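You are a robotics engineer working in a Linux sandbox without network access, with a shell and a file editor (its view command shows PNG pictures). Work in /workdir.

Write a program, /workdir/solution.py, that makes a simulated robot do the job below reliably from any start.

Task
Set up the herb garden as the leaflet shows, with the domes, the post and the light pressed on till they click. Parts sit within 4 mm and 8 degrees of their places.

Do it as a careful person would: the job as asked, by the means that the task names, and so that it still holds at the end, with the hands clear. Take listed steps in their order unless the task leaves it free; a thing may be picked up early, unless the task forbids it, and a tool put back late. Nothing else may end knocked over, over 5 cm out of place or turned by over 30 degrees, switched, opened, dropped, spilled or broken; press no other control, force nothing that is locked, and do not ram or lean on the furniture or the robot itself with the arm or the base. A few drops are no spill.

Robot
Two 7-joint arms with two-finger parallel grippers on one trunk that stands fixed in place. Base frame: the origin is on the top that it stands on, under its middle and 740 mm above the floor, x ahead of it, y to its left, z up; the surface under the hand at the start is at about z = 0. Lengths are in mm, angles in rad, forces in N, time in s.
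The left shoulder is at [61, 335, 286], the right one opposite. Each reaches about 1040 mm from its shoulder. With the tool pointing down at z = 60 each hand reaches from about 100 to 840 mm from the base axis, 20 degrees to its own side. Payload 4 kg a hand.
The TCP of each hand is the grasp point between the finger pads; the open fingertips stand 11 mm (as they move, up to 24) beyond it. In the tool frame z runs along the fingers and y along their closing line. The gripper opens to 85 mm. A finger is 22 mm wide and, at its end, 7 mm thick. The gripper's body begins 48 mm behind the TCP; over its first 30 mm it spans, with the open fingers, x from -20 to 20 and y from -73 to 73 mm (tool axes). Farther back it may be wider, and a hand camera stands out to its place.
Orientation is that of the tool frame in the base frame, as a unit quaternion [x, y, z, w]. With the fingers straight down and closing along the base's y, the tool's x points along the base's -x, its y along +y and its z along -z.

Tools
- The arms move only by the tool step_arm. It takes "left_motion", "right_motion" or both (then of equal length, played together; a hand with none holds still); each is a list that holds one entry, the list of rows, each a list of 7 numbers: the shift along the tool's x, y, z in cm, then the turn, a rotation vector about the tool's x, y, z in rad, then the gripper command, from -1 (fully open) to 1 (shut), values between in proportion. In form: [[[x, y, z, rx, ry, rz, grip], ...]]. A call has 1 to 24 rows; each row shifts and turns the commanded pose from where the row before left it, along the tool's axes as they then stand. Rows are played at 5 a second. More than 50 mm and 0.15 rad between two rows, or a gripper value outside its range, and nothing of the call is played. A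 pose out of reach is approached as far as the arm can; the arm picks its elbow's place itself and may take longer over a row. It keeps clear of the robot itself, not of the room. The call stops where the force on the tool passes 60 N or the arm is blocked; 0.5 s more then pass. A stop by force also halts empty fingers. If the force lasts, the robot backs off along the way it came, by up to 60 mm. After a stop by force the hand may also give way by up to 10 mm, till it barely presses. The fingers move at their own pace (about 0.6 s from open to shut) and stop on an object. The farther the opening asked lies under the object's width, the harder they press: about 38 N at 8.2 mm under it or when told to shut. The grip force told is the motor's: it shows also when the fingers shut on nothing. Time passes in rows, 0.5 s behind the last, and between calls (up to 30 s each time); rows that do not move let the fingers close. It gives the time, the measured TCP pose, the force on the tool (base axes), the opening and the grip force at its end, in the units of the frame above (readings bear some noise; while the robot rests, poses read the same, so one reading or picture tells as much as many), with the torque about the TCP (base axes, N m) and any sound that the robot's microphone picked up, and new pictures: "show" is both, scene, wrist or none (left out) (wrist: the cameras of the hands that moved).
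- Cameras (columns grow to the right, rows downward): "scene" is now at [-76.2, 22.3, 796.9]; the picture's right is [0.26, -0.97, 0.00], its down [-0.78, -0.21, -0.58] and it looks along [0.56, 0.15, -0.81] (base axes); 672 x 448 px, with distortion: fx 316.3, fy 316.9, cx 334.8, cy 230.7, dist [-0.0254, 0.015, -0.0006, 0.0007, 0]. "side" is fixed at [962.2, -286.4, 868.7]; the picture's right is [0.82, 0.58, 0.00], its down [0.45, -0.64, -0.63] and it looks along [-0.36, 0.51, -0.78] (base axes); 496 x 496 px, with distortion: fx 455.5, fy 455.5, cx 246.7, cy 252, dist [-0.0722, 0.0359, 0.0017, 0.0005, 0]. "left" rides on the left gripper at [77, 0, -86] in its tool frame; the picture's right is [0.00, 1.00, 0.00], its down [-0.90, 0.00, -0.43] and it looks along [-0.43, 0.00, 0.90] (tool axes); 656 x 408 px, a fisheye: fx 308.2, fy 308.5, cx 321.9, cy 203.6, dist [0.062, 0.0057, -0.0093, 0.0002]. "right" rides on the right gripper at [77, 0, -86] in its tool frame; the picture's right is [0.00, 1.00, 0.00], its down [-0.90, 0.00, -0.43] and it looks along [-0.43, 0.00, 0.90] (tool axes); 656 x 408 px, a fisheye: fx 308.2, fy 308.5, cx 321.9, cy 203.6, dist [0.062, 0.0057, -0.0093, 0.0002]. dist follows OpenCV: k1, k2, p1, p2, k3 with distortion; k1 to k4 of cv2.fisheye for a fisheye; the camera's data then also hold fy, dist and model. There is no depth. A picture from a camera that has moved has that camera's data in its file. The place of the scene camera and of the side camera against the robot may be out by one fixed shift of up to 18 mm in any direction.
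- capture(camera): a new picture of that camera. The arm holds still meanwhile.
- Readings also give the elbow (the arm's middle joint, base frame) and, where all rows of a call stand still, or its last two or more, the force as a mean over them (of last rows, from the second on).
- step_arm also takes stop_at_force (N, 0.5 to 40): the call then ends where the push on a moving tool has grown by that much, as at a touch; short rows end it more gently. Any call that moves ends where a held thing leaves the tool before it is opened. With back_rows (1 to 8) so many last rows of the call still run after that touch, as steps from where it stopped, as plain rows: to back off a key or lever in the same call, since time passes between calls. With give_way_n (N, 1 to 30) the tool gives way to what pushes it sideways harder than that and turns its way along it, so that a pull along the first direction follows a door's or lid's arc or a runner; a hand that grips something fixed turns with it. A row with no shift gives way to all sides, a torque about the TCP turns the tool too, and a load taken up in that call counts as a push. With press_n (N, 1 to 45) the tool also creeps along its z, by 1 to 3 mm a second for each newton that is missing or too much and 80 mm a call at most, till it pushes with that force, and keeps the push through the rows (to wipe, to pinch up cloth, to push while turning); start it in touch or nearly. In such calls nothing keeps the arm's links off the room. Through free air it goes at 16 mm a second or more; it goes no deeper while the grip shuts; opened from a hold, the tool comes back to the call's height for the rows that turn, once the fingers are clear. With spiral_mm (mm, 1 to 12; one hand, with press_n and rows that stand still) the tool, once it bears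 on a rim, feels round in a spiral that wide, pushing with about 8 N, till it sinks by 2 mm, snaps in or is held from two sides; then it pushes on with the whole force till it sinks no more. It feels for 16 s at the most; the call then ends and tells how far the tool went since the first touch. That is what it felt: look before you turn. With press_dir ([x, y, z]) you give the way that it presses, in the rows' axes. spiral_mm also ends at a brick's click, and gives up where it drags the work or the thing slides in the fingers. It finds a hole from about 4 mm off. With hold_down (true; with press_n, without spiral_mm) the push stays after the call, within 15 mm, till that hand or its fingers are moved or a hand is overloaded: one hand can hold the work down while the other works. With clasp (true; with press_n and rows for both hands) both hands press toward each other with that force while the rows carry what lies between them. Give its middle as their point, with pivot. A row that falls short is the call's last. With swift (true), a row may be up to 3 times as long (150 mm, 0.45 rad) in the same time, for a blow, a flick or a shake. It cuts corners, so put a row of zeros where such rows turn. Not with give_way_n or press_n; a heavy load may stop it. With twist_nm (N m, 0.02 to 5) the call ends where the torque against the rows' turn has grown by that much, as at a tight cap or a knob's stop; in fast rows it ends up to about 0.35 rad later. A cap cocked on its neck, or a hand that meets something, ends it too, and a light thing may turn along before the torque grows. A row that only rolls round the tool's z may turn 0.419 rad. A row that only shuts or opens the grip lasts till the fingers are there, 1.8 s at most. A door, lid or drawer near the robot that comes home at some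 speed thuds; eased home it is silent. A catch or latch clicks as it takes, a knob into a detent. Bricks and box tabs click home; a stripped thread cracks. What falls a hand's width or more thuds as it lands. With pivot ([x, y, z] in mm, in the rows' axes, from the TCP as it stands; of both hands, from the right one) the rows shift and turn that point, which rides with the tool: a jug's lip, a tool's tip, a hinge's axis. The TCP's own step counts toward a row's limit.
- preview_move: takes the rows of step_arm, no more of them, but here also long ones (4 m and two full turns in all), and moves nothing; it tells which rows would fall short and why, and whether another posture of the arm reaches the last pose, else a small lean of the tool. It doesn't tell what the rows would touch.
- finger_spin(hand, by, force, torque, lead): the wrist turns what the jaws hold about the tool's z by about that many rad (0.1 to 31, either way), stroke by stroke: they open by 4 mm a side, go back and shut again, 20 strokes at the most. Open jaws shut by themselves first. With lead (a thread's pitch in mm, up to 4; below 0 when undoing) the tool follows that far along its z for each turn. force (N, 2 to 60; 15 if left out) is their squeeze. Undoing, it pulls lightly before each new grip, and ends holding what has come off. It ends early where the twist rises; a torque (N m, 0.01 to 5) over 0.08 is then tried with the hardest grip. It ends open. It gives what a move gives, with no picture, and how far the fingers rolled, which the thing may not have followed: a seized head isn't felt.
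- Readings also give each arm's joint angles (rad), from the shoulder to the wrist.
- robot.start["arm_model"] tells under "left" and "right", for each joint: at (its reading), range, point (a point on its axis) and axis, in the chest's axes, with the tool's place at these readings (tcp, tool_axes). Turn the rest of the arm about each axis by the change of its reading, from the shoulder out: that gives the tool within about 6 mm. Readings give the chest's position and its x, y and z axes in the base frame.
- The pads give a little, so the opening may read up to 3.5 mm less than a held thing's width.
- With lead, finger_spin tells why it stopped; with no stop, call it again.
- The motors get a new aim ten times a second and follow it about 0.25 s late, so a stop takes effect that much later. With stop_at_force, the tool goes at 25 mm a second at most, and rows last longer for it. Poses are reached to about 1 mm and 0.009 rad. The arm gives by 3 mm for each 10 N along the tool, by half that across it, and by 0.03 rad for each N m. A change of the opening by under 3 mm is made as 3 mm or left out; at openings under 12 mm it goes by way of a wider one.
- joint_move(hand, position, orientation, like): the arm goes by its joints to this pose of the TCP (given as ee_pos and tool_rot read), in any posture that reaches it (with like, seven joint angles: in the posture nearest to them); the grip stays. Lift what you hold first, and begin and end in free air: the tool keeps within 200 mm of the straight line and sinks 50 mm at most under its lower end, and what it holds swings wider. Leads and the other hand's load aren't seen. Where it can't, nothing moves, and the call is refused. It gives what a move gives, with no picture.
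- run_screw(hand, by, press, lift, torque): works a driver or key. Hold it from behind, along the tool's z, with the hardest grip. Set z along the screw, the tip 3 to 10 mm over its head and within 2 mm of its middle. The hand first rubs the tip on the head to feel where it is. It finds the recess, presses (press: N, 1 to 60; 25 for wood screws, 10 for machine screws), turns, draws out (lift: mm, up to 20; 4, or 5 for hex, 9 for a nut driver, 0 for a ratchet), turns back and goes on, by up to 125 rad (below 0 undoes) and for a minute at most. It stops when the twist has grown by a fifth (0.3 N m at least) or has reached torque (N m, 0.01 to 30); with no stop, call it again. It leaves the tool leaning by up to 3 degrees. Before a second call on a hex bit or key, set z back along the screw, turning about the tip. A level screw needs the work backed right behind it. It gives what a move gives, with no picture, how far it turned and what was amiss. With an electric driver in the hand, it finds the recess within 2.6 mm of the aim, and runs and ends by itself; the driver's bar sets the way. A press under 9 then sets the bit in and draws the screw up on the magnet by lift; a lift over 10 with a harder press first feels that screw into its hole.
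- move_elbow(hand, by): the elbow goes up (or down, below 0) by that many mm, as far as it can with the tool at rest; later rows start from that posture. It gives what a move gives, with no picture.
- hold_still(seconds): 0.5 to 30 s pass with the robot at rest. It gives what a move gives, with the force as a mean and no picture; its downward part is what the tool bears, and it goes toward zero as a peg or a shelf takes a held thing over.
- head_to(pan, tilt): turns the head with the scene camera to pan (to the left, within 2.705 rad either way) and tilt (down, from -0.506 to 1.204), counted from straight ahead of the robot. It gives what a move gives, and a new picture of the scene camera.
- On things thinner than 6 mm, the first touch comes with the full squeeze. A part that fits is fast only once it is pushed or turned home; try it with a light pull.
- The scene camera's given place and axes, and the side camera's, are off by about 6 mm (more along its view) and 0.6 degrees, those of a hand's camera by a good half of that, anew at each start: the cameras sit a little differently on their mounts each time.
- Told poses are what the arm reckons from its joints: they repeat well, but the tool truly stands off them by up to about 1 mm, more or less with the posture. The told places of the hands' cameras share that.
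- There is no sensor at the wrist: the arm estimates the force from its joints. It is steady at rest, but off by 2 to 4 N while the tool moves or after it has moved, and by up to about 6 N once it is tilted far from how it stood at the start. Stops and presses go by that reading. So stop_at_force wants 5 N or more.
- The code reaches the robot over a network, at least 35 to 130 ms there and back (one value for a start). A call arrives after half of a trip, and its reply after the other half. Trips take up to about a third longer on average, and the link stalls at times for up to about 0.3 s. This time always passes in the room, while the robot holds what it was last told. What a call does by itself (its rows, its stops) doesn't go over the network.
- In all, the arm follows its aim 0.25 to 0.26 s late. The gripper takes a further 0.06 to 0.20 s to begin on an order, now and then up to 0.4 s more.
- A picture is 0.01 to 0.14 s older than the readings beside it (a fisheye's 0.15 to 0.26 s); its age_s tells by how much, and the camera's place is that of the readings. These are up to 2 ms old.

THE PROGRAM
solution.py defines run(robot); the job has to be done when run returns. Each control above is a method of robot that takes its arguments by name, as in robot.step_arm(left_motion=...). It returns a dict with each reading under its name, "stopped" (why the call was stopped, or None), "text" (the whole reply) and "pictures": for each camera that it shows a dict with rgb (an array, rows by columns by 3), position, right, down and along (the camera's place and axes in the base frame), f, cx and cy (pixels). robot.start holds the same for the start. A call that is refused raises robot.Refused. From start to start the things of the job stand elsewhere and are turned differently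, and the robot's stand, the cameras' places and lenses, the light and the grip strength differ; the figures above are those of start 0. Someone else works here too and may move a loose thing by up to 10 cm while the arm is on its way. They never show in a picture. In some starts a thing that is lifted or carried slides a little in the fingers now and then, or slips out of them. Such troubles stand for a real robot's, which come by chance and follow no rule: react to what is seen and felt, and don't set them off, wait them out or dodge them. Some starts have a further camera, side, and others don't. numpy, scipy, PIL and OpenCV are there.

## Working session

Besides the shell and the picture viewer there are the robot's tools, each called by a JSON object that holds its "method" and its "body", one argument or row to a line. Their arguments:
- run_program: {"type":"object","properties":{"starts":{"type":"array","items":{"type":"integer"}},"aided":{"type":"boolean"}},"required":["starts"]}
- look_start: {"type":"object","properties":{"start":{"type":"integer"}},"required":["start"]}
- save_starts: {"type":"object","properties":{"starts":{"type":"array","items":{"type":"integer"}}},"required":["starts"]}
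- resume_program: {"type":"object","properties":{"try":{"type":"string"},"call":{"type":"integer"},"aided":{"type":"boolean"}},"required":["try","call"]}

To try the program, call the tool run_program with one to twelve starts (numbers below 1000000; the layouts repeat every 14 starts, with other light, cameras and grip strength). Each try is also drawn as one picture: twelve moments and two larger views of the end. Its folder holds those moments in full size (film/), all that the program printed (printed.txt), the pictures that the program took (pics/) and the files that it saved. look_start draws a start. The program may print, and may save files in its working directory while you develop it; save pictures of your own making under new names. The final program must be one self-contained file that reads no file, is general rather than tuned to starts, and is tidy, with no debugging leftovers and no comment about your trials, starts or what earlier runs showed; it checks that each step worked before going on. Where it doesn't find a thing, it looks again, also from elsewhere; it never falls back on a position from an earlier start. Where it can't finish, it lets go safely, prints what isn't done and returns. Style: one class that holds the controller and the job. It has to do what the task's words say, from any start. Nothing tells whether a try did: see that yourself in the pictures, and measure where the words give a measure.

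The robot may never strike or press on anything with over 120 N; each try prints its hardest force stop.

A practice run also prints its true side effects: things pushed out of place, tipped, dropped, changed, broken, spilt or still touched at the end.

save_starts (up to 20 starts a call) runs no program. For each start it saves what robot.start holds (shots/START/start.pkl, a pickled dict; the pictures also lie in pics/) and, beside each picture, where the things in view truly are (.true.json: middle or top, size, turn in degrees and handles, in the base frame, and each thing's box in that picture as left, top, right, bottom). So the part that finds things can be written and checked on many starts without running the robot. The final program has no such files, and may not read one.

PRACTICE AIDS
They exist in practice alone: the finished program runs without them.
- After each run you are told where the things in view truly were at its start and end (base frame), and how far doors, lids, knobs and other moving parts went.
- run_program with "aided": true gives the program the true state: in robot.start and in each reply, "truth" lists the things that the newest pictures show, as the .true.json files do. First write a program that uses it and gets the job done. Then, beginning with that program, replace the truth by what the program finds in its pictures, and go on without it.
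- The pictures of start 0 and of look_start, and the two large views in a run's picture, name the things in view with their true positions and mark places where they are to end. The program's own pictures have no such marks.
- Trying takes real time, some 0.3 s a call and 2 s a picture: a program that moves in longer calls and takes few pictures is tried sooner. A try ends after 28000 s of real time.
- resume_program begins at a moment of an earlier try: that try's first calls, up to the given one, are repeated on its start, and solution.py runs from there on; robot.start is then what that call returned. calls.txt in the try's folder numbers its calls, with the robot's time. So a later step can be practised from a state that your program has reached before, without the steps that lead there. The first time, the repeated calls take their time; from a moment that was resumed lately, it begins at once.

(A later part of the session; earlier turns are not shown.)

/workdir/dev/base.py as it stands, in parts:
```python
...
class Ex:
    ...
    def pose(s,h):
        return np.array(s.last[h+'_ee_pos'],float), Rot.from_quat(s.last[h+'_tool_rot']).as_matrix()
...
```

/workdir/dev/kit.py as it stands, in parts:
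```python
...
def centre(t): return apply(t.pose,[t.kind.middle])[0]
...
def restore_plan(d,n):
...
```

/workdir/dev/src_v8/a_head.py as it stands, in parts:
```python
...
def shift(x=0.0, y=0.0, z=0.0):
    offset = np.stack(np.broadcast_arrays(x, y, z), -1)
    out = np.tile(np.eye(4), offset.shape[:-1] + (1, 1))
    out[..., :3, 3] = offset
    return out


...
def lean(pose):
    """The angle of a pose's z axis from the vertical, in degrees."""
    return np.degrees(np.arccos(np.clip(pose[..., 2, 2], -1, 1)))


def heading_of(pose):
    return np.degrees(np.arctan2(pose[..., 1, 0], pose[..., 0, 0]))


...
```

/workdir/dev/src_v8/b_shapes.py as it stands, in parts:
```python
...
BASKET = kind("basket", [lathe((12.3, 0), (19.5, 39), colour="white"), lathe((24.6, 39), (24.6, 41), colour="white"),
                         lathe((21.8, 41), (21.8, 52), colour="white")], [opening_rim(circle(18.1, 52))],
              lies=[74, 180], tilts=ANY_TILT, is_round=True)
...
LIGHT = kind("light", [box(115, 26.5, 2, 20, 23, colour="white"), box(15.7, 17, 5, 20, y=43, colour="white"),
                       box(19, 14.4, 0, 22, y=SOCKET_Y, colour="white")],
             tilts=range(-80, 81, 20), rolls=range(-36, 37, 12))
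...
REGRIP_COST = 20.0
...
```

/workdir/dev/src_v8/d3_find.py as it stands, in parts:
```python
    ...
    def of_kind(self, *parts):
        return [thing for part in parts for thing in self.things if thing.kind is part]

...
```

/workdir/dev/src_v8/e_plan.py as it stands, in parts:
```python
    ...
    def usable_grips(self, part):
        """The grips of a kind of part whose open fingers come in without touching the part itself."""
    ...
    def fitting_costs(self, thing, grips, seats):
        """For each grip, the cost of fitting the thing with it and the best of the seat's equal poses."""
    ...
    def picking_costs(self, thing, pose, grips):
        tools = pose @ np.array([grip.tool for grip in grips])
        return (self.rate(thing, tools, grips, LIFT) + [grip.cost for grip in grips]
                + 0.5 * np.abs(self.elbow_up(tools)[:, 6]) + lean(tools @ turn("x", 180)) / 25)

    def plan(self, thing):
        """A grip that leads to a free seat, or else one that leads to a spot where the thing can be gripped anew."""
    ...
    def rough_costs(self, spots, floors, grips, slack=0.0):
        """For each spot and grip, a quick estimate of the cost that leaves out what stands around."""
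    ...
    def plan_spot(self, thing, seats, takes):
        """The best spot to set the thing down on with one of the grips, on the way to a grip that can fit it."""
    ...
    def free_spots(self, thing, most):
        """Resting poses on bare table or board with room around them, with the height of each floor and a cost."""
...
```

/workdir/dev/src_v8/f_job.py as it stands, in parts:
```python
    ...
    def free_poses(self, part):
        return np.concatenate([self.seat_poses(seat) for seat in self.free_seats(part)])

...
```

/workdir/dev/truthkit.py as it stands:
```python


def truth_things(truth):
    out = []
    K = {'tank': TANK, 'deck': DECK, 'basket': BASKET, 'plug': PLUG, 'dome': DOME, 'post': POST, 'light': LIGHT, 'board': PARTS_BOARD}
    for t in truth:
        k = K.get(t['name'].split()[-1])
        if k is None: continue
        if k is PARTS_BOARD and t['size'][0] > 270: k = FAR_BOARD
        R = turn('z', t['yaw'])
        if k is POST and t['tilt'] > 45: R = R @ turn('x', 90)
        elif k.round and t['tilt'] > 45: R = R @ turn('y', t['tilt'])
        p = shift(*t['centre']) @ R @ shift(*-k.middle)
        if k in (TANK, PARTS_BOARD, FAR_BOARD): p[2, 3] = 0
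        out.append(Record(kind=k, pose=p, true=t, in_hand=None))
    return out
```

{"method": "run_program", "body": {
  "starts": [100,101,102,103,104,105,106,107]
}}

```text
start 100: the program ran to its end; ended at 638 s after 422 calls; force stops 0; side effects: none; picture: runs/038_start100/film.png
truly, at the start (base frame, mm): herb garden tank middle [596.0, 244.0, 39.0], turned 61.0 degrees; grow deck middle [824.0, 213.0, 22.0], turned -92.0 degrees; grow basket middle [190.0, 348.0, 36.0], turned 127.0 degrees; peat plug middle [297.0, 292.0, 38.0], turned 180.0 degrees; grow basket middle [240.0, 127.0, 36.0], turned -43.0 degrees; peat plug middle [297.0, 202.0, 38.0], turned 180.0 degrees; grow basket middle [348.0, 121.0, 36.0], turned 89.0 degrees; peat plug middle [236.0, 268.0, 38.0], turned -84.0 degrees; grow dome middle [271.0, 348.0, 25.0], turned -176.0 degrees; grow dome middle [229.0, 202.0, 25.0], turned -180.0 degrees; grow dome middle [421.0, 118.0, 21.0], turned -92.0 degrees; lamp post middle [171.0, 202.0, 24.0], turned 0.0 degrees; grow light middle [997.0, 172.0, 21.0], turned 100.0 degrees; herb garden leaflet middle [541.0, -102.0, 133.0], turned 169.0 degrees; herb garden parts board middle [275.0, 202.0, 12.0], turned 180.0 degrees
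truly, at the end (base frame, mm): herb garden tank middle [596.0, 244.0, 39.0], turned 61.0 degrees; grow deck middle [610.0, 236.0, 84.0], turned -119.0 degrees; grow basket middle [568.0, 162.0, 69.0], turned -21.0 degrees; peat plug middle [653.0, 309.0, 74.0], turned 125.0 degrees; grow basket middle [611.0, 236.0, 69.0], turned 31.0 degrees; peat plug middle [611.0, 236.0, 74.0], turned 151.0 degrees; grow basket middle [653.0, 309.0, 69.0], turned 151.0 degrees; peat plug middle [567.0, 162.0, 74.0], turned -15.0 degrees; grow dome middle [653.0, 309.0, 101.0], turned 116.0 degrees; grow dome middle [611.0, 236.0, 101.0], turned -71.0 degrees; grow dome middle [568.0, 162.0, 101.0], turned -22.0 degrees; lamp post middle [546.0, 272.0, 150.0], turned 61.0 degrees; grow light middle [583.0, 251.0, 242.0], turned 61.0 degrees; herb garden leaflet middle [541.0, -102.0, 133.0], turned 169.0 degrees
The herb garden is set up.

start 101: the program ran to its end; ended at 1139 s after 584 calls; force stops 0; side effects: none; picture: runs/038_start101/film.png
truly, at the start (base frame, mm): herb garden tank middle [574.0, 232.0, 39.0], turned 1.0 degrees; grow deck middle [809.0, 170.0, 22.0], turned -90.0 degrees; grow basket middle [378.0, 325.0, 36.0], turned 13.0 degrees; peat plug middle [224.0, 363.0, 28.0], turned -168.0 degrees; grow basket middle [369.0, 202.0, 36.0], turned -180.0 degrees; peat plug middle [317.0, 334.0, 38.0], turned 8.0 degrees; grow basket middle [441.0, 99.0, 19.0], turned 79.0 degrees; peat plug middle [164.0, 60.0, 38.0], turned 170.0 degrees; grow dome middle [229.0, 292.0, 25.0], turned 180.0 degrees; grow dome middle [229.0, 202.0, 25.0], turned -180.0 degrees; grow dome middle [229.0, 112.0, 25.0], turned -180.0 degrees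; lamp post middle [171.0, 202.0, 24.0], turned 0.0 degrees; grow light middle [1029.0, 161.0, 20.0], turned 7.0 degrees; herb garden leaflet middle [583.0, -106.0, 133.0], turned 177.0 degrees; herb garden parts board middle [275.0, 202.0, 12.0], turned -180.0 degrees
truly, at the end (base frame, mm): herb garden tank middle [574.0, 232.0, 39.0], turned 1.0 degrees; grow deck middle [574.0, 216.0, 84.0], turned -179.0 degrees; grow basket middle [487.0, 214.0, 69.0], turned 3.0 degrees; peat plug middle [224.0, 363.0, 28.0], turned -168.0 degrees; grow basket middle [573.0, 216.0, 69.0], turned -168.0 degrees; peat plug middle [317.0, 334.0, 38.0], turned 8.0 degrees; grow basket middle [646.0, 82.0, 26.0], turned -110.0 degrees; peat plug middle [164.0, 60.0, 38.0], turned 170.0 degrees; grow dome middle [229.0, 292.0, 25.0], turned -180.0 degrees; grow dome middle [229.0, 202.0, 25.0], turned -180.0 degrees; grow dome middle [229.0, 112.0, 25.0], turned -180.0 degrees; lamp post middle [171.0, 202.0, 24.0], turned 0.0 degrees; grow light middle [815.0, 222.0, 21.0], turned 50.0 degrees; herb garden leaflet middle [583.0, -106.0, 133.0], turned 177.0 degrees
Setback: stopped in row 4 (left hand): the held thing left the tool; the commanded pose is now the measured one
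Setback: moved: basket
Setback: stopped in row 4 (left hand): the held thing left the tool; the commanded pose is now the measured one
Not done: basket, plug, plug, plug, dome, dome, dome, post, light

start 102: the program ran to its end; ended at 642 s after 423 calls; force stops 0; side effects: none; picture: runs/038_start102/film.png
truly, at the start (base frame, mm): herb garden tank middle [577.0, 220.0, 39.0], turned 77.0 degrees; grow deck middle [830.0, 183.0, 22.0], turned -93.0 degrees; grow basket middle [235.0, 127.0, 36.0], turned 26.0 degrees; peat plug middle [311.0, 283.0, 38.0], turned 175.0 degrees; grow basket middle [459.0, 189.0, 20.0], turned -75.0 degrees; peat plug middle [201.0, 345.0, 38.0], turned -169.0 degrees; grow basket middle [402.0, 104.0, 36.0], turned 171.0 degrees; peat plug middle [295.0, 104.0, 38.0], turned 175.0 degrees; grow dome middle [402.0, 348.0, 21.0], turned -63.0 degrees; grow dome middle [244.0, 214.0, 25.0], turned 33.0 degrees; grow dome middle [189.0, 46.0, 23.0], turned -32.0 degrees; lamp post middle [178.0, 205.0, 24.0], turned -5.0 degrees; grow light middle [983.0, 167.0, 21.0], turned -92.0 degrees; herb garden leaflet middle [522.0, -92.0, 133.0], turned 178.0 degrees; herb garden parts board middle [281.0, 196.0, 12.0], turned 175.0 degrees
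truly, at the end (base frame, mm): herb garden tank middle [577.0, 220.0, 39.0], turned 77.0 degrees; grow deck middle [593.0, 217.0, 84.0], turned -103.0 degrees; grow basket middle [594.0, 217.0, 69.0], turned 117.0 degrees; peat plug middle [612.0, 301.0, 74.0], turned 137.0 degrees; grow basket middle [612.0, 301.0, 69.0], turned -136.0 degrees; peat plug middle [593.0, 217.0, 74.0], turned 90.0 degrees; grow basket middle [574.0, 133.0, 69.0], turned 127.0 degrees; peat plug middle [574.0, 133.0, 74.0], turned -166.0 degrees; grow dome middle [574.0, 133.0, 101.0], turned -54.0 degrees; grow dome middle [594.0, 217.0, 101.0], turned 130.0 degrees; grow dome middle [612.0, 301.0, 101.0], turned 91.0 degrees; lamp post middle [521.0, 233.0, 150.0], turned 77.0 degrees; grow light middle [562.0, 223.0, 242.0], turned 77.0 degrees; herb garden leaflet middle [522.0, -92.0, 133.0], turned 178.0 degrees
The herb garden is set up.

start 103: the program ran to its end; ended at 722 s after 440 calls; force stops 0; side effects: none; picture: runs/038_start103/film.png
truly, at the start (base frame, mm): herb garden tank middle [553.0, 207.0, 39.0], turned -88.0 degrees; grow deck middle [733.0, 196.0, 22.0], turned -94.0 degrees; grow basket middle [342.0, 330.0, 36.0], turned -81.0 degrees; peat plug middle [279.0, 284.0, 38.0], turned -177.0 degrees; grow basket middle [355.0, 197.0, 36.0], turned -177.0 degrees; peat plug middle [215.0, 337.0, 38.0], turned 103.0 degrees; grow basket middle [360.0, 107.0, 36.0], turned -177.0 degrees; peat plug middle [288.0, 104.0, 38.0], turned -177.0 degrees; grow dome middle [211.0, 280.0, 25.0], turned -177.0 degrees; grow dome middle [238.0, 204.0, 25.0], turned 158.0 degrees; grow dome middle [192.0, 47.0, 25.0], turned 4.0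 degrees; lamp post middle [158.0, 188.0, 24.0], turned 3.0 degrees; grow light middle [885.0, 185.0, 21.0], turned -94.0 degrees; herb garden leaflet middle [598.0, -101.0, 133.0], turned 174.0 degrees; herb garden parts board middle [262.0, 193.0, 12.0], turned -177.0 degrees
truly, at the end (base frame, mm): herb garden tank middle [553.0, 207.0, 39.0], turned -88.0 degrees; grow deck middle [537.0, 207.0, 84.0], turned -88.0 degrees; grow basket middle [541.0, 121.0, 69.0], turned -133.0 degrees; peat plug middle [540.0, 122.0, 74.0], turned -149.0 degrees; grow basket middle [537.0, 207.0, 69.0], turned 159.0 degrees; peat plug middle [533.0, 294.0, 74.0], turned 28.0 degrees; grow basket middle [534.0, 292.0, 69.0], turned 164.0 degrees; peat plug middle [536.0, 207.0, 74.0], turned -128.0 degrees; grow dome middle [534.0, 292.0, 101.0], turned -94.0 degrees; grow dome middle [537.0, 207.0, 101.0], turned -150.0 degrees; grow dome middle [541.0, 121.0, 101.0], turned 13.0 degrees; lamp post middle [610.0, 210.0, 150.0], turned -88.0 degrees; grow light middle [567.0, 207.0, 242.0], turned -87.0 degrees; herb garden leaflet middle [598.0, -101.0, 133.0], turned 174.0 degrees
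Setback: stopped in row 4 (left hand): the held thing left the tool; the commanded pose is now the measured one
Setback: moved: deck
The herb garden is set up.

start 104: the program ran to its end; ended at 705 s after 457 calls; force stops 0; side effects: none; picture: runs/038_start104/film.png
truly, at the start (base frame, mm): herb garden tank middle [586.0, 163.0, 39.0], turned -80.0 degrees; grow deck middle [791.0, 199.0, 22.0], turned 76.0 degrees; grow basket middle [453.0, 327.0, 19.0], turned 38.0 degrees; peat plug middle [212.0, 332.0, 38.0], turned -5.0 degrees; grow basket middle [365.0, 207.0, 36.0], turned 178.0 degrees; peat plug middle [218.0, 281.0, 38.0], turned 135.0 degrees; grow basket middle [456.0, 118.0, 20.0], turned -126.0 degrees; peat plug middle [343.0, 142.0, 38.0], turned -16.0 degrees; grow dome middle [275.0, 368.0, 22.0], turned -148.0 degrees; grow dome middle [225.0, 212.0, 25.0], turned 178.0 degrees; grow dome middle [222.0, 122.0, 25.0], turned 178.0 degrees; lamp post middle [167.0, 213.0, 24.0], turned -2.0 degrees; grow light middle [990.0, 142.0, 21.0], turned -74.0 degrees; herb garden leaflet middle [574.0, -103.0, 133.0], turned 179.0 degrees; herb garden parts board middle [271.0, 210.0, 12.0], turned 178.0 degrees
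truly, at the end (base frame, mm): herb garden tank middle [586.0, 163.0, 39.0], turned -80.0 degrees; grow deck middle [571.0, 160.0, 84.0], turned 100.0 degrees; grow basket middle [571.0, 161.0, 69.0], turned -81.0 degrees; peat plug middle [557.0, 243.0, 74.0], turned -176.0 degrees; grow basket middle [586.0, 76.0, 69.0], turned 169.0 degrees; peat plug middle [585.0, 76.0, 74.0], turned -150.0 degrees; grow basket middle [557.0, 244.0, 69.0], turned 99.0 degrees; peat plug middle [571.0, 160.0, 74.0], turned -6.0 degrees; grow dome middle [557.0, 244.0, 101.0], turned 96.0 degrees; grow dome middle [571.0, 161.0, 101.0], turned -78.0 degrees; grow dome middle [586.0, 76.0, 101.0], turned 90.0 degrees; lamp post middle [642.0, 173.0, 150.0], turned -79.0 degrees; grow light middle [601.0, 166.0, 242.0], turned -80.0 degrees; herb garden leaflet middle [574.0, -103.0, 133.0], turned 179.0 degrees
The herb garden is set up.

start 105: the program ran to its end; ended at 741 s after 466 calls; force stops 0; side effects: none; picture: runs/038_start105/film.png
truly, at the start (base frame, mm): herb garden tank middle [591.0, 218.0, 39.0], turned 99.0 degrees; grow deck middle [812.0, 189.0, 22.0], turned -78.0 degrees; grow basket middle [384.0, 300.0, 36.0], turned 100.0 degrees; peat plug middle [231.0, 289.0, 38.0], turned -8.0 degrees; grow basket middle [394.0, 222.0, 36.0], turned 141.0 degrees; peat plug middle [305.0, 197.0, 38.0], turned 175.0 degrees; grow basket middle [371.0, 145.0, 36.0], turned 170.0 degrees; peat plug middle [316.0, 362.0, 28.0], turned -108.0 degrees; grow dome middle [194.0, 365.0, 23.0], turned 137.0 degrees; grow dome middle [235.0, 176.0, 25.0], turned -77.0 degrees; grow dome middle [145.0, 59.0, 20.0], turned 104.0 degrees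; lamp post middle [180.0, 209.0, 24.0], turned -5.0 degrees; grow light middle [1012.0, 204.0, 23.0], turned 132.0 degrees; herb garden leaflet middle [517.0, -100.0, 133.0], turned 178.0 degrees; herb garden parts board middle [283.0, 199.0, 12.0], turned 175.0 degrees
truly, at the end (base frame, mm): herb garden tank middle [591.0, 218.0, 39.0], turned 99.0 degrees; grow deck middle [607.0, 220.0, 84.0], turned -82.0 degrees; grow basket middle [594.0, 304.0, 69.0], turned 48.0 degrees; peat plug middle [608.0, 218.0, 74.0], turned -86.0 degrees; grow basket middle [608.0, 219.0, 69.0], turned 105.0 degrees; peat plug middle [620.0, 134.0, 74.0], turned -176.0 degrees; grow basket middle [619.0, 135.0, 69.0], turned 143.0 degrees; peat plug middle [594.0, 305.0, 74.0], turned -153.0 degrees; grow dome middle [594.0, 304.0, 101.0], turned 38.0 degrees; grow dome middle [608.0, 219.0, 101.0], turned -95.0 degrees; grow dome middle [619.0, 135.0, 101.0], turned 124.0 degrees; lamp post middle [535.0, 209.0, 150.0], turned 99.0 degrees; grow light middle [576.0, 215.0, 242.0], turned 98.0 degrees; herb garden leaflet middle [517.0, -100.0, 133.0], turned 178.0 degrees
Setback: no spot to set the light down
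The herb garden is set up.

start 106: the program ran to its end; ended at 822 s after 489 calls; force stops 0; side effects: none; picture: runs/038_start106/film.png
truly, at the start (base frame, mm): herb garden tank middle [558.0, 177.0, 39.0], turned -83.0 degrees; grow deck middle [821.0, 218.0, 22.0], turned -91.0 degrees; grow basket middle [352.0, 302.0, 36.0], turned 71.0 degrees; peat plug middle [187.0, 364.0, 28.0], turned -5.0 degrees; grow basket middle [369.0, 202.0, 36.0], turned -180.0 degrees; peat plug middle [297.0, 202.0, 38.0], turned -180.0 degrees; grow basket middle [394.0, 104.0, 36.0], turned -120.0 degrees; peat plug middle [327.0, 120.0, 38.0], turned 179.0 degrees; grow dome middle [248.0, 329.0, 25.0], turned 20.0 degrees; grow dome middle [229.0, 202.0, 25.0], turned -180.0 degrees; grow dome middle [229.0, 112.0, 25.0], turned -180.0 degrees; lamp post middle [171.0, 202.0, 24.0], turned 0.0 degrees; grow light middle [1027.0, 222.0, 21.0], turned -165.0 degrees; herb garden leaflet middle [587.0, -88.0, 133.0], turned -178.0 degrees; herb garden parts board middle [275.0, 202.0, 12.0], turned -180.0 degrees
truly, at the end (base frame, mm): herb garden tank middle [558.0, 177.0, 39.0], turned -83.0 degrees; grow deck middle [542.0, 175.0, 84.0], turned -83.0 degrees; grow basket middle [542.0, 176.0, 69.0], turned -17.0 degrees; peat plug middle [532.0, 260.0, 74.0], turned -152.0 degrees; grow basket middle [553.0, 90.0, 69.0], turned 144.0 degrees; peat plug middle [542.0, 175.0, 74.0], turned -164.0 degrees; grow basket middle [531.0, 259.0, 69.0], turned -40.0 degrees; peat plug middle [552.0, 90.0, 74.0], turned -179.0 degrees; grow dome middle [542.0, 176.0, 101.0], turned 78.0 degrees; grow dome middle [531.0, 259.0, 101.0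], turned 110.0 degrees; grow dome middle [553.0, 90.0, 101.0], turned 148.0 degrees; lamp post middle [614.0, 184.0, 150.0], turned -83.0 degrees; grow light middle [572.0, 179.0, 242.0], turned -83.0 degrees; herb garden leaflet middle [587.0, -88.0, 133.0], turned -178.0 degrees
Setback: stopped in row 4 (left hand): the held thing left the tool; the commanded pose is now the measured one
Setback: stopped in row 4 (left hand): the held thing left the tool; the commanded pose is now the measured one
The herb garden is set up.

start 107: the program ran to its end; ended at 638 s after 427 calls; force stops 0; side effects: none; picture: runs/038_start107/film.png
truly, at the start (base frame, mm): herb garden tank middle [571.0, 224.0, 39.0], turned -55.0 degrees; grow deck middle [802.0, 230.0, 22.0], turned -92.0 degrees; grow basket middle [325.0, 310.0, 36.0], turned -65.0 degrees; peat plug middle [230.0, 282.0, 38.0], turned -177.0 degrees; grow basket middle [362.0, 196.0, 36.0], turned -180.0 degrees; peat plug middle [290.0, 195.0, 38.0], turned -180.0 degrees; grow basket middle [363.0, 106.0, 36.0], turned -180.0 degrees; peat plug middle [155.0, 59.0, 38.0], turned 43.0 degrees; grow dome middle [213.0, 359.0, 21.0], turned 127.0 degrees; grow dome middle [222.0, 195.0, 25.0], turned -180.0 degrees; grow dome middle [223.0, 105.0, 25.0], turned -180.0 degrees; lamp post middle [164.0, 194.0, 24.0], turned 0.0 degrees; grow light middle [1013.0, 240.0, 21.0], turned -99.0 degrees; herb garden leaflet middle [487.0, -90.0, 133.0], turned 175.0 degrees; herb garden parts board middle [268.0, 195.0, 12.0], turned -180.0 degrees
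truly, at the end (base frame, mm): herb garden tank middle [571.0, 224.0, 39.0], turned -55.0 degrees; grow deck middle [558.0, 214.0, 84.0], turned -55.0 degrees; grow basket middle [511.0, 284.0, 69.0], turned -90.0 degrees; peat plug middle [510.0, 285.0, 74.0], turned 155.0 degrees; grow basket middle [606.0, 143.0, 69.0], turned -176.0 degrees; peat plug middle [559.0, 213.0, 74.0], turned -166.0 degrees; grow basket middle [558.0, 214.0, 69.0], turned -170.0 degrees; grow dome middle [511.0, 284.0, 101.0], turned 24.0 degrees; grow dome middle [606.0, 143.0, 101.0], turned 129.0 degrees; grow dome middle [558.0, 214.0, 101.0], turned 161.0 degrees; lamp post middle [618.0, 256.0, 150.0], turned -56.0 degrees; grow light middle [583.0, 232.0, 242.0], turned -55.0 degrees; herb garden leaflet middle [487.0, -90.0, 133.0], turned 175.0 degrees
Setback: stopped in row 4 (left hand): the arm was blocked; the commanded pose is now the measured one
The herb garden is set up.
```

View /workdir/runs/038_start101/film.png

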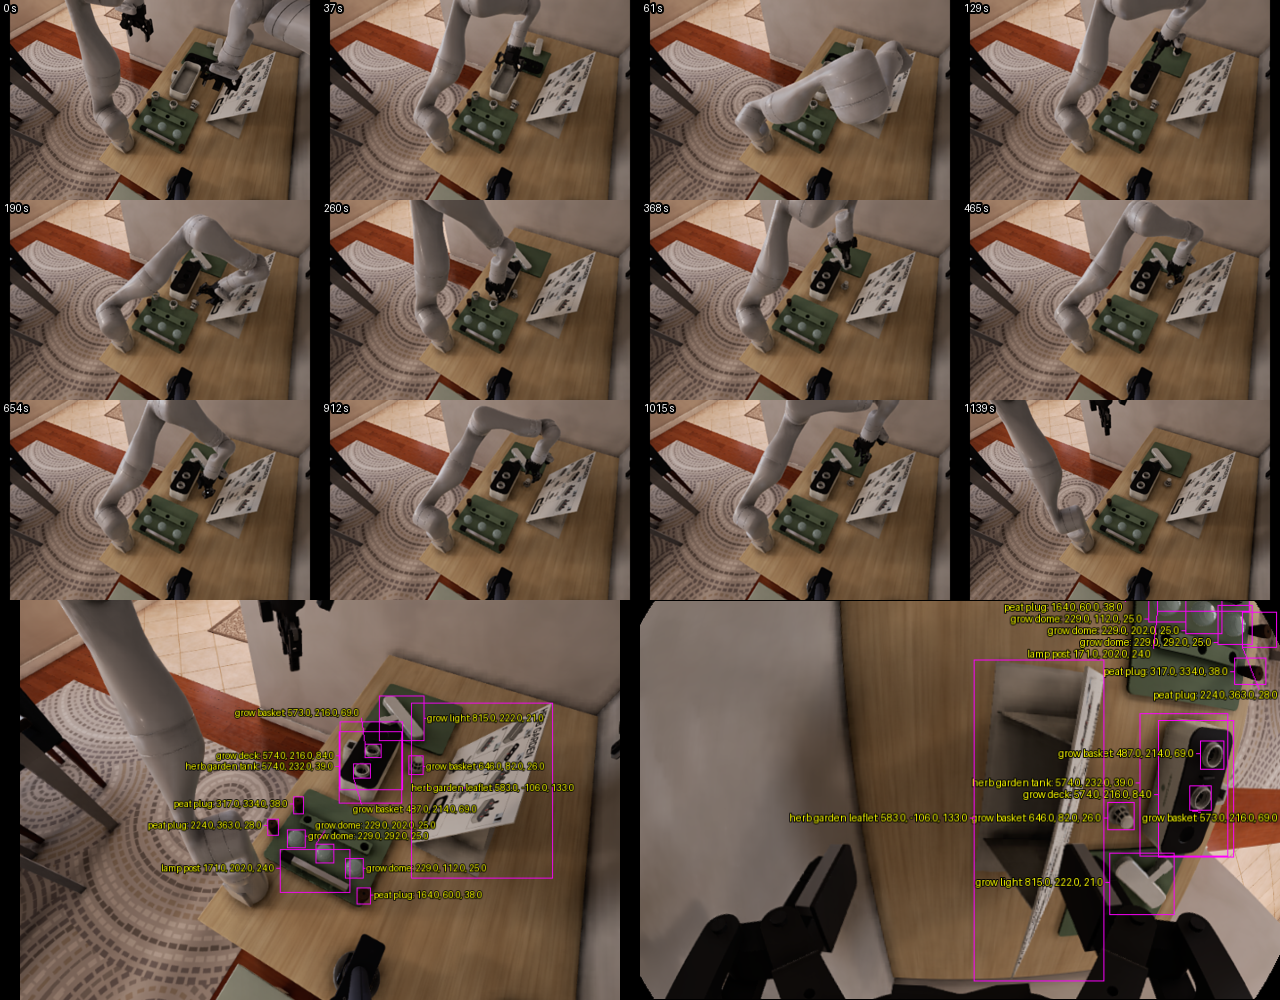

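```bash
cd /workdir; sed -n '175,330p' runs/038_start101/calls.txt | cut -c1-110 | awk '{printf "%s | ", $0; if (NR%3==0) print ""}' | cut -c1-260 | head -60; ls runs/038_start101/pics | wc -l
```

```text
175 333.3 s hold_still | 176 333.4 s capture | 177 335.1 s step_arm | 
178 336.5 s step_arm | 179 337.9 s step_arm | 180 339.0 s hold_still | 
181 339.1 s capture | 182 349.8 s step_arm | 183 350.9 s hold_still | 
184 351.0 s capture | 185 352.5 s step_arm | 186 354.1 s step_arm | 
187 355.0 s step_arm | 188 356.2 s step_arm | 189 357.8 s step_arm | 
190 362.0 s step_arm | 191 363.1 s hold_still | 192 363.1 s capture | 
193 368.3 s step_arm | 194 369.4 s hold_still | 195 369.5 s capture | 
196 374.6 s step_arm | 197 377.8 s step_arm | 198 378.9 s hold_still | 
199 379.0 s capture | 200 384.2 s step_arm | 201 385.8 s step_arm | 
202 386.9 s hold_still | 203 387.0 s capture | 204 396.7 s step_arm | 
205 397.8 s hold_still | 206 397.9 s capture | 207 400.0 s step_arm | 
208 401.1 s hold_still | 209 401.2 s capture | 210 402.8 s step_arm | 
211 404.7 s step_arm | 212 406.1 s step_arm | 213 407.2 s hold_still | 
214 407.3 s capture | 215 413.4 s step_arm | 216 414.5 s hold_still | 
217 414.6 s capture | 218 416.2 s step_arm | 219 417.8 s step_arm | 
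220 418.6 s step_arm | 221 420.0 s step_arm | 222 421.6 s step_arm | 
223 424.5 s step_arm | 224 425.6 s hold_still | 225 425.7 s capture | 
226 430.8 s step_arm | 227 431.9 s hold_still | 228 432.0 s capture | 
229 437.1 s step_arm | 230 441.4 s step_arm | 231 442.5 s hold_still | 
232 442.6 s capture | 233 447.7 s step_arm | 234 450.1 s step_arm | 
235 451.2 s hold_still | 236 451.3 s capture | 237 464.1 s step_arm | 
238 465.2 s hold_still | 239 465.3 s capture | 240 467.3 s step_arm | 
241 468.4 s hold_still | 242 468.5 s capture | 243 470.1 s step_arm | 
244 471.8 s step_arm | 245 473.2 s step_arm | 246 474.3 s hold_still | 
247 474.4 s capture | 248 480.4 s step_arm | 249 481.5 s hold_still | 
250 481.6 s capture | 251 483.2 s step_arm | 252 484.7 s step_arm | 
253 485.5 s step_arm | 254 486.9 s step_arm | 255 488.5 s step_arm | 
256 491.3 s step_arm | 257 492.4 s hold_still | 258 492.5 s capture | 
259 497.6 s step_arm | 260 498.7 s hold_still | 261 498.8 s capture | 
262 504.0 s step_arm | 263 508.2 s step_arm | 264 509.3 s hold_still | 
265 509.4 s capture | 266 512.9 s step_arm | 267 514.0 s hold_still | 
268 514.1 s capture | 269 524.5 s step_arm | 270 526.6 s step_arm | 
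271 527.7 s hold_still | 272 527.8 s capture | 273 529.9 s step_arm | 
274 531.0 s hold_still | 275 531.1 s capture | 276 532.7 s step_arm | 
277 533.5 s step_arm | 278 534.3 s step_arm | 279 535.1 s step_arm | 
280 536.5 s step_arm | 281 537.9 s step_arm | 282 539.0 s hold_still | 
283 539.1 s capture | 284 546.8 s step_arm | 285 547.9 s hold_still | 
286 548.0 s capture | 287 549.5 s step_arm | 288 551.0 s step_arm | 
289 551.9 s step_arm | 290 553.3 s step_arm | 291 554.9 s step_arm | 
292 558.0 s step_arm | 293 559.1 s hold_still | 294 559.2 s capture | 
295 564.3 s step_arm | 296 565.4 s hold_still | 297 565.5 s capture | 
298 570.6 s step_arm | 299 574.8 s step_arm | 300 575.9 s hold_still | 
301 576.0 s capture | 302 581.1 s step_arm | 303 583.6 s step_arm | 
304 584.8 s hold_still | 305 584.8 s capture | 306 593.6 s step_arm | 
307 594.7 s hold_still | 308 594.8 s capture | 309 596.9 s step_arm | 
310 598.0 s hold_still | 311 598.0 s capture | 312 599.6 s step_arm | 
313 601.5 s step_arm | 314 602.9 s step_arm | 315 604.0 s hold_still | 
316 604.1 s capture | 317 610.6 s step_arm | 318 611.7 s hold_still | 
319 611.8 s capture | 320 613.3 s step_arm | 321 614.9 s step_arm | 
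322 615.7 s step_arm | 323 616.9 s step_arm | 324 618.5 s step_arm | 
325 622.3 s step_arm | 326 623.4 s hold_still | 327 623.5 s capture | 
328 628.6 s step_arm | 329 629.7 s hold_still | 330 629.8 s capture | 
290
```

```bash
cd /workdir; ls runs/038_start101/pics | head -5; python - <<'EOF'
import cv2,glob,numpy as np
fs=sorted(glob.glob('runs/038_start101/pics/*left*.png')); print(len(fs),fs[40:44])
import re
sel=fs[44:74]
ims=[]
for f in sel:
    im=cv2.imread(f)[60:408,100:556]; im=cv2.resize(im,None,fx=.56,fy=.56,interpolation=cv2.INTER_AREA); cv2.putText(im,f.split('/')[-1][:7],(3,14),0,.5,(0,255,255),1); ims.append(im)
cv2.imwrite('/tmp/m.png',np.vstack([np.hstack(ims[i:i+6]) for i in range(0,30,6)]))
EOF
```

```text
000_left.json
000_left.png
000_right.json
000_right.png
000_scene.json
142 ['runs/038_start101/pics/181_left.png', 'runs/038_start101/pics/187_left.png', 'runs/038_start101/pics/190_left.png', 'runs/038_start101/pics/195_left.png']
```

View /tmp/m.png

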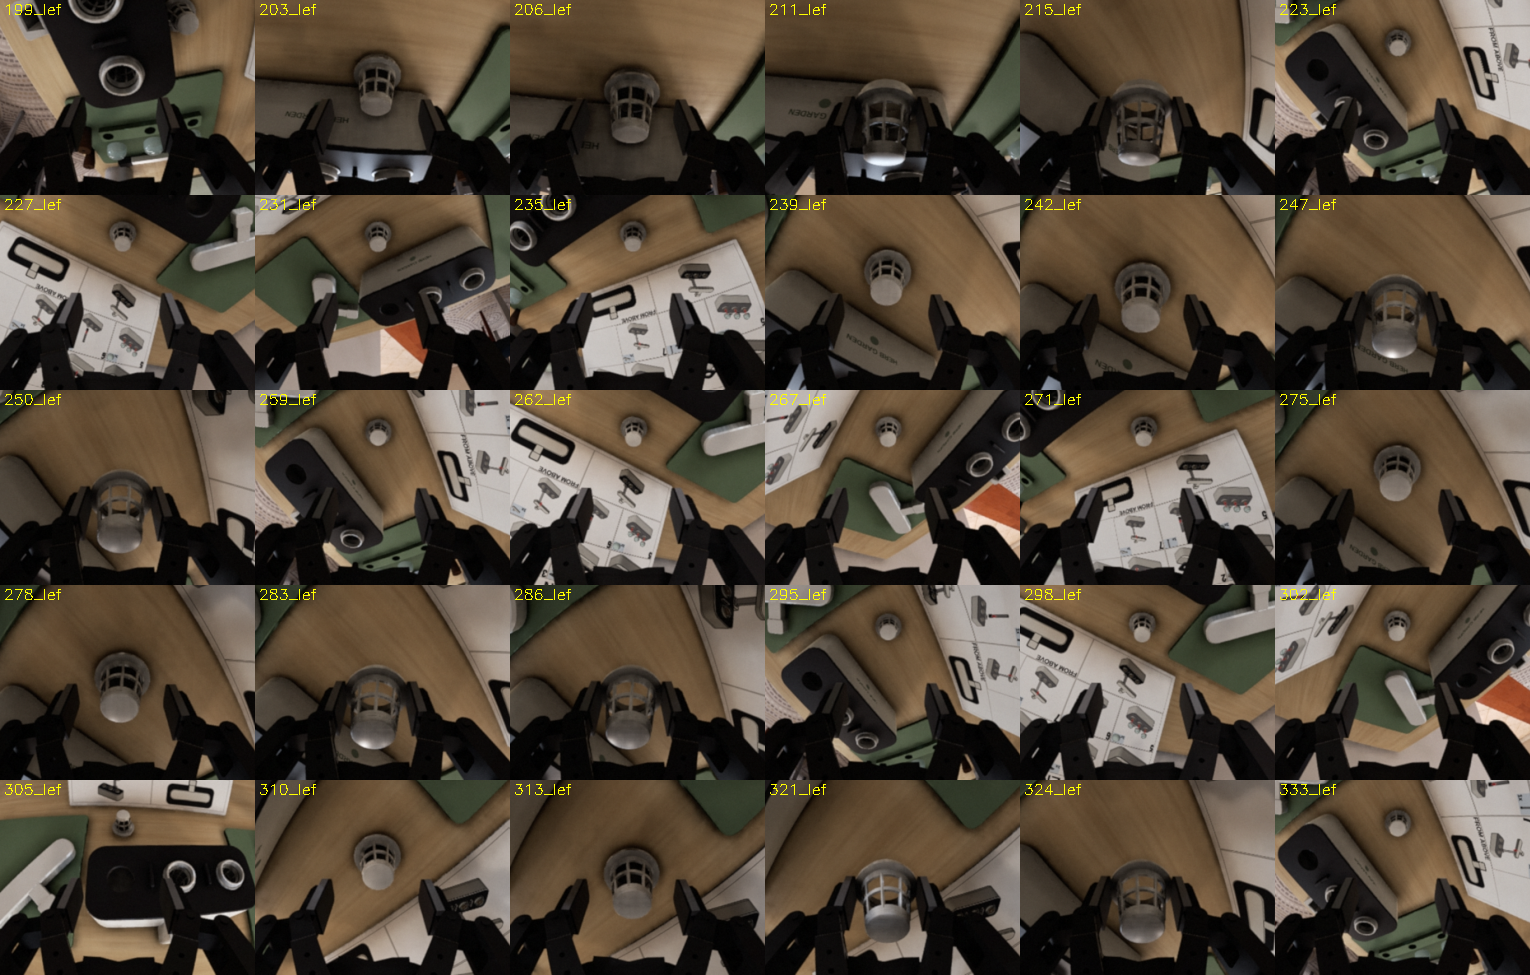

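```bash
cd /workdir; ls runs/034_start87/plan*; cat dev/t23.py | head -50; cat > dev/t33.py <<'EOF'
exec(open('/workdir/dev/kit.py').read())
np.set_printoptions(precision=0)
d='runs/034_start87'
for f in sorted(glob.glob(d+'/plan*')):
    g=restore_plan(d,int(f[-7:-4]))
    if sum(t.seated for t in g.of_kind(BASKET))==2: break
b=[t for t in g.of_kind(BASKET) if not t.seated][0]; print(f,centre(g.tank),centre(g.of_kind(LIGHT)[0]))
b.pose=shift(646,82)@BASKET.stands[2]
def pitch(gr): return np.degrees(np.arccos(-gr.hold[2,2]))
for i in range(5):
    t0=time.time(); p=g.plan(b); T=b.pose@p.grip.tool
    print('pitch %.0f lean %.0f head %.0f cost %.1f'%(pitch(p.grip),180-lean(T),heading_of(T),p.cost),None if p.spot is None else (p.spot[:3,3],lean(p.spot),'tool lean %.0f'%(180-lean(p.spot@p.grip.hold))),'%.0fs'%(time.time()-t0))
    if p.spot is None: break
    q=g.plan_spot(b,g.free_poses(BASKET),[(0.0,p.grip)]); print('    held:',q.spot[:3,3],lean(q.spot),'%.1f'%q.cost)
    b.pose=q.spot
EOF
python dev/t33.py
```

```text
runs/034_start87/plan012.pkl
runs/034_start87/plan021.pkl
runs/034_start87/plan026.pkl
runs/034_start87/plan036.pkl
runs/034_start87/plan042.pkl
runs/034_start87/plan048.pkl
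runs/034_start87/plan054.pkl
runs/034_start87/plan060.pkl
runs/034_start87/plan066.pkl
runs/034_start87/plan071.pkl
runs/034_start87/plan076.pkl
runs/034_start87/plan081.pkl
runs/034_start87/plan087.pkl
runs/034_start87/plan092.pkl
exec(open('/workdir/dev/kit.py').read())
# coverage: a loose part lying anywhere near the others
from collections import Counter
np.set_printoptions(precision=0)
rng=np.random.default_rng(int(sys.argv[1])); C=Counter(); t00=time.time()
runs=[d for d in sorted(glob.glob('runs/02[78]_start*')) if len(glob.glob(d+'/plan*'))>12]
while time.time()-t00<float(sys.argv[2]):
    d=runs[rng.integers(len(runs))]; ps=sorted(glob.glob(d+'/plan*.pkl')); n=int(ps[rng.integers(len(ps))][-7:-4])
    g=restore_plan(d,n); part=g.due()
    if part is None or not part.round: continue
    t=[t for t in g.of_kind(part) if not t.seated][0]; others=g.obstacles(t)
    for _ in range(2000):
        rest=part.rests[[1,1,1,0,2][rng.integers(5)]]
        P=shift(rng.uniform(130,560),rng.uniform(0,400),0)@turn('z',rng.uniform(0,360))@rest
        pts=apply(P,part.skin); h=g.bare_height(pts[pts[:,2]<3])
        if np.isnan(h).any() or h.min()!=h.max(): continue
        P=shift(z=h[0])@P
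        if g.gaps(shift(z=1.5)@P[None],part.skin,others)[0]<0: continue
        if g.gaps(shift(z=12)@P[None],part.skin,others)[0]<10: break
    t.pose=P; t0=time.time()
    try: p=g.plan(t); r='direct' if p.spot is None else 'regrip'
    except Setback as e:
        g.crowded=t; r=str(e)[:8]+'>'
        c=g.plan_clearing(t)
        if c: r+='clear '+c[0].kind.name
        else:
            try: g.plan_nudge(t); r+='nudge'
            except Setback: r+='FAIL'
        print(d[-7:],n,part.name,apply(P,[part.middle])[0],'tilt %.0f head %.0f'%(lean(P),heading_of(P)),r,'%.0fs'%(time.time()-t0),flush=True)
    C[part.name,r]+=1
print(sorted(C.items()))
runs/034_start87/plan042.pkl [575. 231.  39.] [817. 254.  21.]
pitch nan lean 0 head -30 cost 87.6 (array([659.,  87.,  52.]), np.float64(180.0), 'tool lean 0') 4s
    held: [585.  61.  52.] 180.0 79.1
pitch nan lean 0 head -28 cost 84.5 (array([580.,  65.,  52.]), np.float64(180.0), 'tool lean 0') 4s
    held: [612.  42.  52.] 179.99999914622634 80.9
pitch nan lean 0 head -22 cost 89.1 (array([601.,  79.,  52.]), np.float64(180.0), 'tool lean 0') 4s
    held: [611.  76.  52.] 180.0 77.6
pitch 180 lean 0 head -40 cost 93.7 (array([655.,  91.,  52.]), np.float64(179.99999914622634), 'tool lean 0') 4s
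    held: [681.  46.  52.] 180.0 80.4
pitch 180 lean 0 head -56 cost 88.7 (array([589.,  90.,  52.]), np.float64(180.0), 'tool lean 0') 4s
    held: [615.  51.  52.] 180.0 81.0/workdir/dev/t33.py:9: RuntimeWarning: invalid value encountered in arccos
  def pitch(gr): return np.degrees(np.arccos(-gr.hold[2,2]))
```

```bash
cd /workdir; cat > dev/t34.py <<'EOF'
exec(open('/workdir/dev/kit.py').read())
np.set_printoptions(precision=0)
g=restore_plan('runs/034_start87',42); self=g
b=thing=[t for t in g.of_kind(BASKET) if not t.seated][0]
b.pose=shift(646,82)@BASKET.stands[2]
def pitch(gr): return np.degrees(np.arccos(np.clip(-gr.hold[2,2],-1,1)))
grips=g.usable_grips(BASKET); P=np.round([pitch(x) for x in grips]); seats=g.free_poses(BASKET)
spots, floors, spot_costs = self.free_spots(thing, 200000 // len(grips)); print(len(grips),len(spots),[ (a,(np.round(lean(spots))==a).sum()) for a in (0,74,180)])
fits = np.array([grip.fits for grip in grips]); to_go = np.full(len(grips), np.inf)
to_go[fits] = self.fitting_costs(thing, [grip for grip in grips if grip.fits], seats)[0]
table = self.rough_costs(spots, floors, grips) + [grip.cost for grip in grips]
for _ in range(3):
    by_spot = (table + (spot_costs + (table + to_go).min(1))[:, None]).min(0)
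    to_go = np.minimum(to_go, REGRIP_COST + by_spot)
pc=g.picking_costs(b,b.pose,grips)
for p in np.unique(P): print(p,'to_go %.0f'%to_go[P==p].min(),'pick here %.0f'%pc[P==p].min())
for i in np.flatnonzero(lean(spots)>170)[:40]:
    pc=g.picking_costs(b,spots[i],grips); j=(pc+to_go).argmin(); k=np.argsort(table[i]+to_go)[:8]
    print(spots[i][:2,3],'spot cost %.0f'%spot_costs[i],'true best pitch %d %.0f'%(P[j],(pc+to_go)[j]),'top8',P[k],(pc+to_go)[k].min().round())
EOF
python dev/t34.py
```

```text
720 270 [(0, np.int64(90)), (74, np.int64(90)), (180, np.int64(90))]
0.0 to_go 0 pick here inf
10.0 to_go 0 pick here inf
20.0 to_go 0 pick here inf
30.0 to_go 1 pick here inf
40.0 to_go 1 pick here inf
50.0 to_go 0 pick here inf
60.0 to_go 1 pick here inf
70.0 to_go 17 pick here inf
80.0 to_go 33 pick here inf
90.0 to_go 46 pick here inf
105.0 to_go 46 pick here inf
120.0 to_go 46 pick here inf
135.0 to_go 48 pick here 10
150.0 to_go 106 pick here 9
165.0 to_go 105 pick here 8
180.0 to_go 104 pick here 7
[894. 135.] spot cost 26 true best pitch 150 115 top8 [120. 120. 120. 135. 135. 135. 150. 150.] 115.0
[269. -28.] spot cost 29 true best pitch 180 111 top8 [135. 135. 180. 180. 180. 180. 165. 165.] 111.0
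[212. -57.] spot cost 33 true best pitch 135 57 top8 [135. 135. 135. 120. 120. 165. 165. 150.] 57.0
[873. -58.] spot cost 31 true best pitch 0 inf top8 [120. 120. 135. 135. 135. 135. 135. 135.] inf
[941. 258.] spot cost 28 true best pitch 135 115 top8 [135. 150. 120. 135. 120. 135. 135. 150.] 115.0
[274. -17.] spot cost 28 true best pitch 180 112 top8 [135. 135. 135. 120. 120. 180. 180. 180.] 112.0
[318. -19.] spot cost 29 true best pitch 180 112 top8 [120. 180. 180. 180. 180. 180. 180. 180.] inf
[564.  96.] spot cost 23 true best pitch 180 112 top8 [180. 180. 180. 180. 180. 180. 180. 180.] 112.0
[670.  97.] spot cost 22 true best pitch 180 112 top8 [180. 180. 180. 180. 180. 180. 180. 180.] 112.0
[909. 107.] spot cost 27 true best pitch 150 115 top8 [150. 150. 135. 135. 135. 135. 120. 135.] 115.0
[667.  83.] spot cost 22 true best pitch 180 111 top8 [135. 120. 180. 180. 180. 180. 180. 180.] 111.0
[555.  43.] spot cost 26 true best pitch 180 111 top8 [135. 135. 135. 120. 120. 120. 180. 180.] 111.0
[571.  87.] spot cost 22 true best pitch 180 111 top8 [120. 120. 135. 180. 180. 180. 180. 180.] 111.0
[914.  94.] spot cost 27 true best pitch 120 66 top8 [120. 135. 120. 135. 120. 135. 135. 135.] 66.0
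[643.  66.] spot cost 22 true best pitch 180 111 top8 [135. 135. 120. 120. 135. 120. 180. 180.] 111.0
[942.  87.] spot cost 27 true best pitch 135 116 top8 [135. 135. 135. 135. 135. 120. 120. 135.] 116.0
[643.  44.] spot cost 22 true best pitch 180 111 top8 [120. 135. 135. 120. 135. 120. 180. 180.] 111.0
[908. 155.] spot cost 27 true best pitch 150 115 top8 [120. 120. 135. 120. 135. 135. 150. 150.] 115.0
[228. -47.] spot cost 32 true best pitch 135 57 top8 [135. 135. 135. 120. 120. 165. 165. 165.] 57.0
[605.  84.] spot cost 22 true best pitch 180 112 top8 [180. 180. 180. 180. 180. 180. 180. 180.] 112.0
[492.  53.] spot cost 23 true best pitch 180 111 top8 [135. 135. 120. 120. 180. 180. 180. 180.] 111.0
[938. -56.] spot cost 32 true best pitch 135 125 top8 [120. 120. 120. 135. 120. 135. 135. 105.] 125.0
[659.  75.] spot cost 22 true best pitch 180 112 top8 [120. 135. 135. 180. 180. 180. 180. 180.] 112.0
[265. -45.] spot cost 31 true best pitch 135 58 top8 [135. 135. 135. 120. 165. 165. 165. 165.] 58.0
[955. 159.] spot cost 28 true best pitch 135 116 top8 [135. 135. 135. 135. 135. 135. 120. 135.] 116.0
[659.  87.] spot cost 22 true best pitch 135 59 top8 [120. 120. 135. 135. 120. 180. 180. 180.] 59.0
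[933. -44.] spot cost 31 true best pitch 135 115 top8 [120. 120. 120. 135. 135. 120. 135. 135.] 115.0
[955.  84.] spot cost 28 true best pitch 120 64 top8 [120. 120. 135. 120. 135. 135. 135. 135.] 64.0
[551.  66.] spot cost 22 true best pitch 180 112 top8 [180. 180. 180. 180. 180. 180. 180. 180.] 112.0
[929. 157.] spot cost 27 true best pitch 135 117 top8 [135. 120. 135. 135. 135. 135. 150. 135.] 117.0
[539.  47.] spot cost 23 true best pitch 180 112 top8 [135. 135. 120. 180. 180. 180. 180. 180.] 112.0
[926. 213.] spot cost 27 true best pitch 150 115 top8 [150. 150. 150. 135. 120. 135. 135. 120.] 115.0
[292. -32.] spot cost 29 true best pitch 135 57 top8 [135. 135. 135. 120. 120. 120. 165. 165.] 57.0
[871. -56.] spot cost 30 true best pitch 0 inf top8 [135. 135. 135. 135. 120. 135. 120. 135.] inf
[518.  93.] spot cost 23 true best pitch 180 112 top8 [135. 135. 135. 120. 180. 180. 180. 180.] 113.0
[512.  84.] spot cost 23 true best pitch 180 111 top8 [135. 135. 120. 180. 180. 180. 180. 180.] 111.0
[929.  95.] spot cost 27 true best pitch 135 116 top8 [135. 135. 135. 120. 135. 135. 135. 135.] 116.0
[868. -64.] spot cost 31 true best pitch 0 inf top8 [135. 135. 135. 135. 135. 135. 135. 135.] inf
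[887.  92.] spot cost 26 true best pitch 150 115 top8 [150. 150. 150. 135. 135. 150. 120. 120.] 115.0
[273. -28.] spot cost 29 true best pitch 180 111 top8 [135. 180. 180. 180. 180. 165. 180. 165.] 111.0
```

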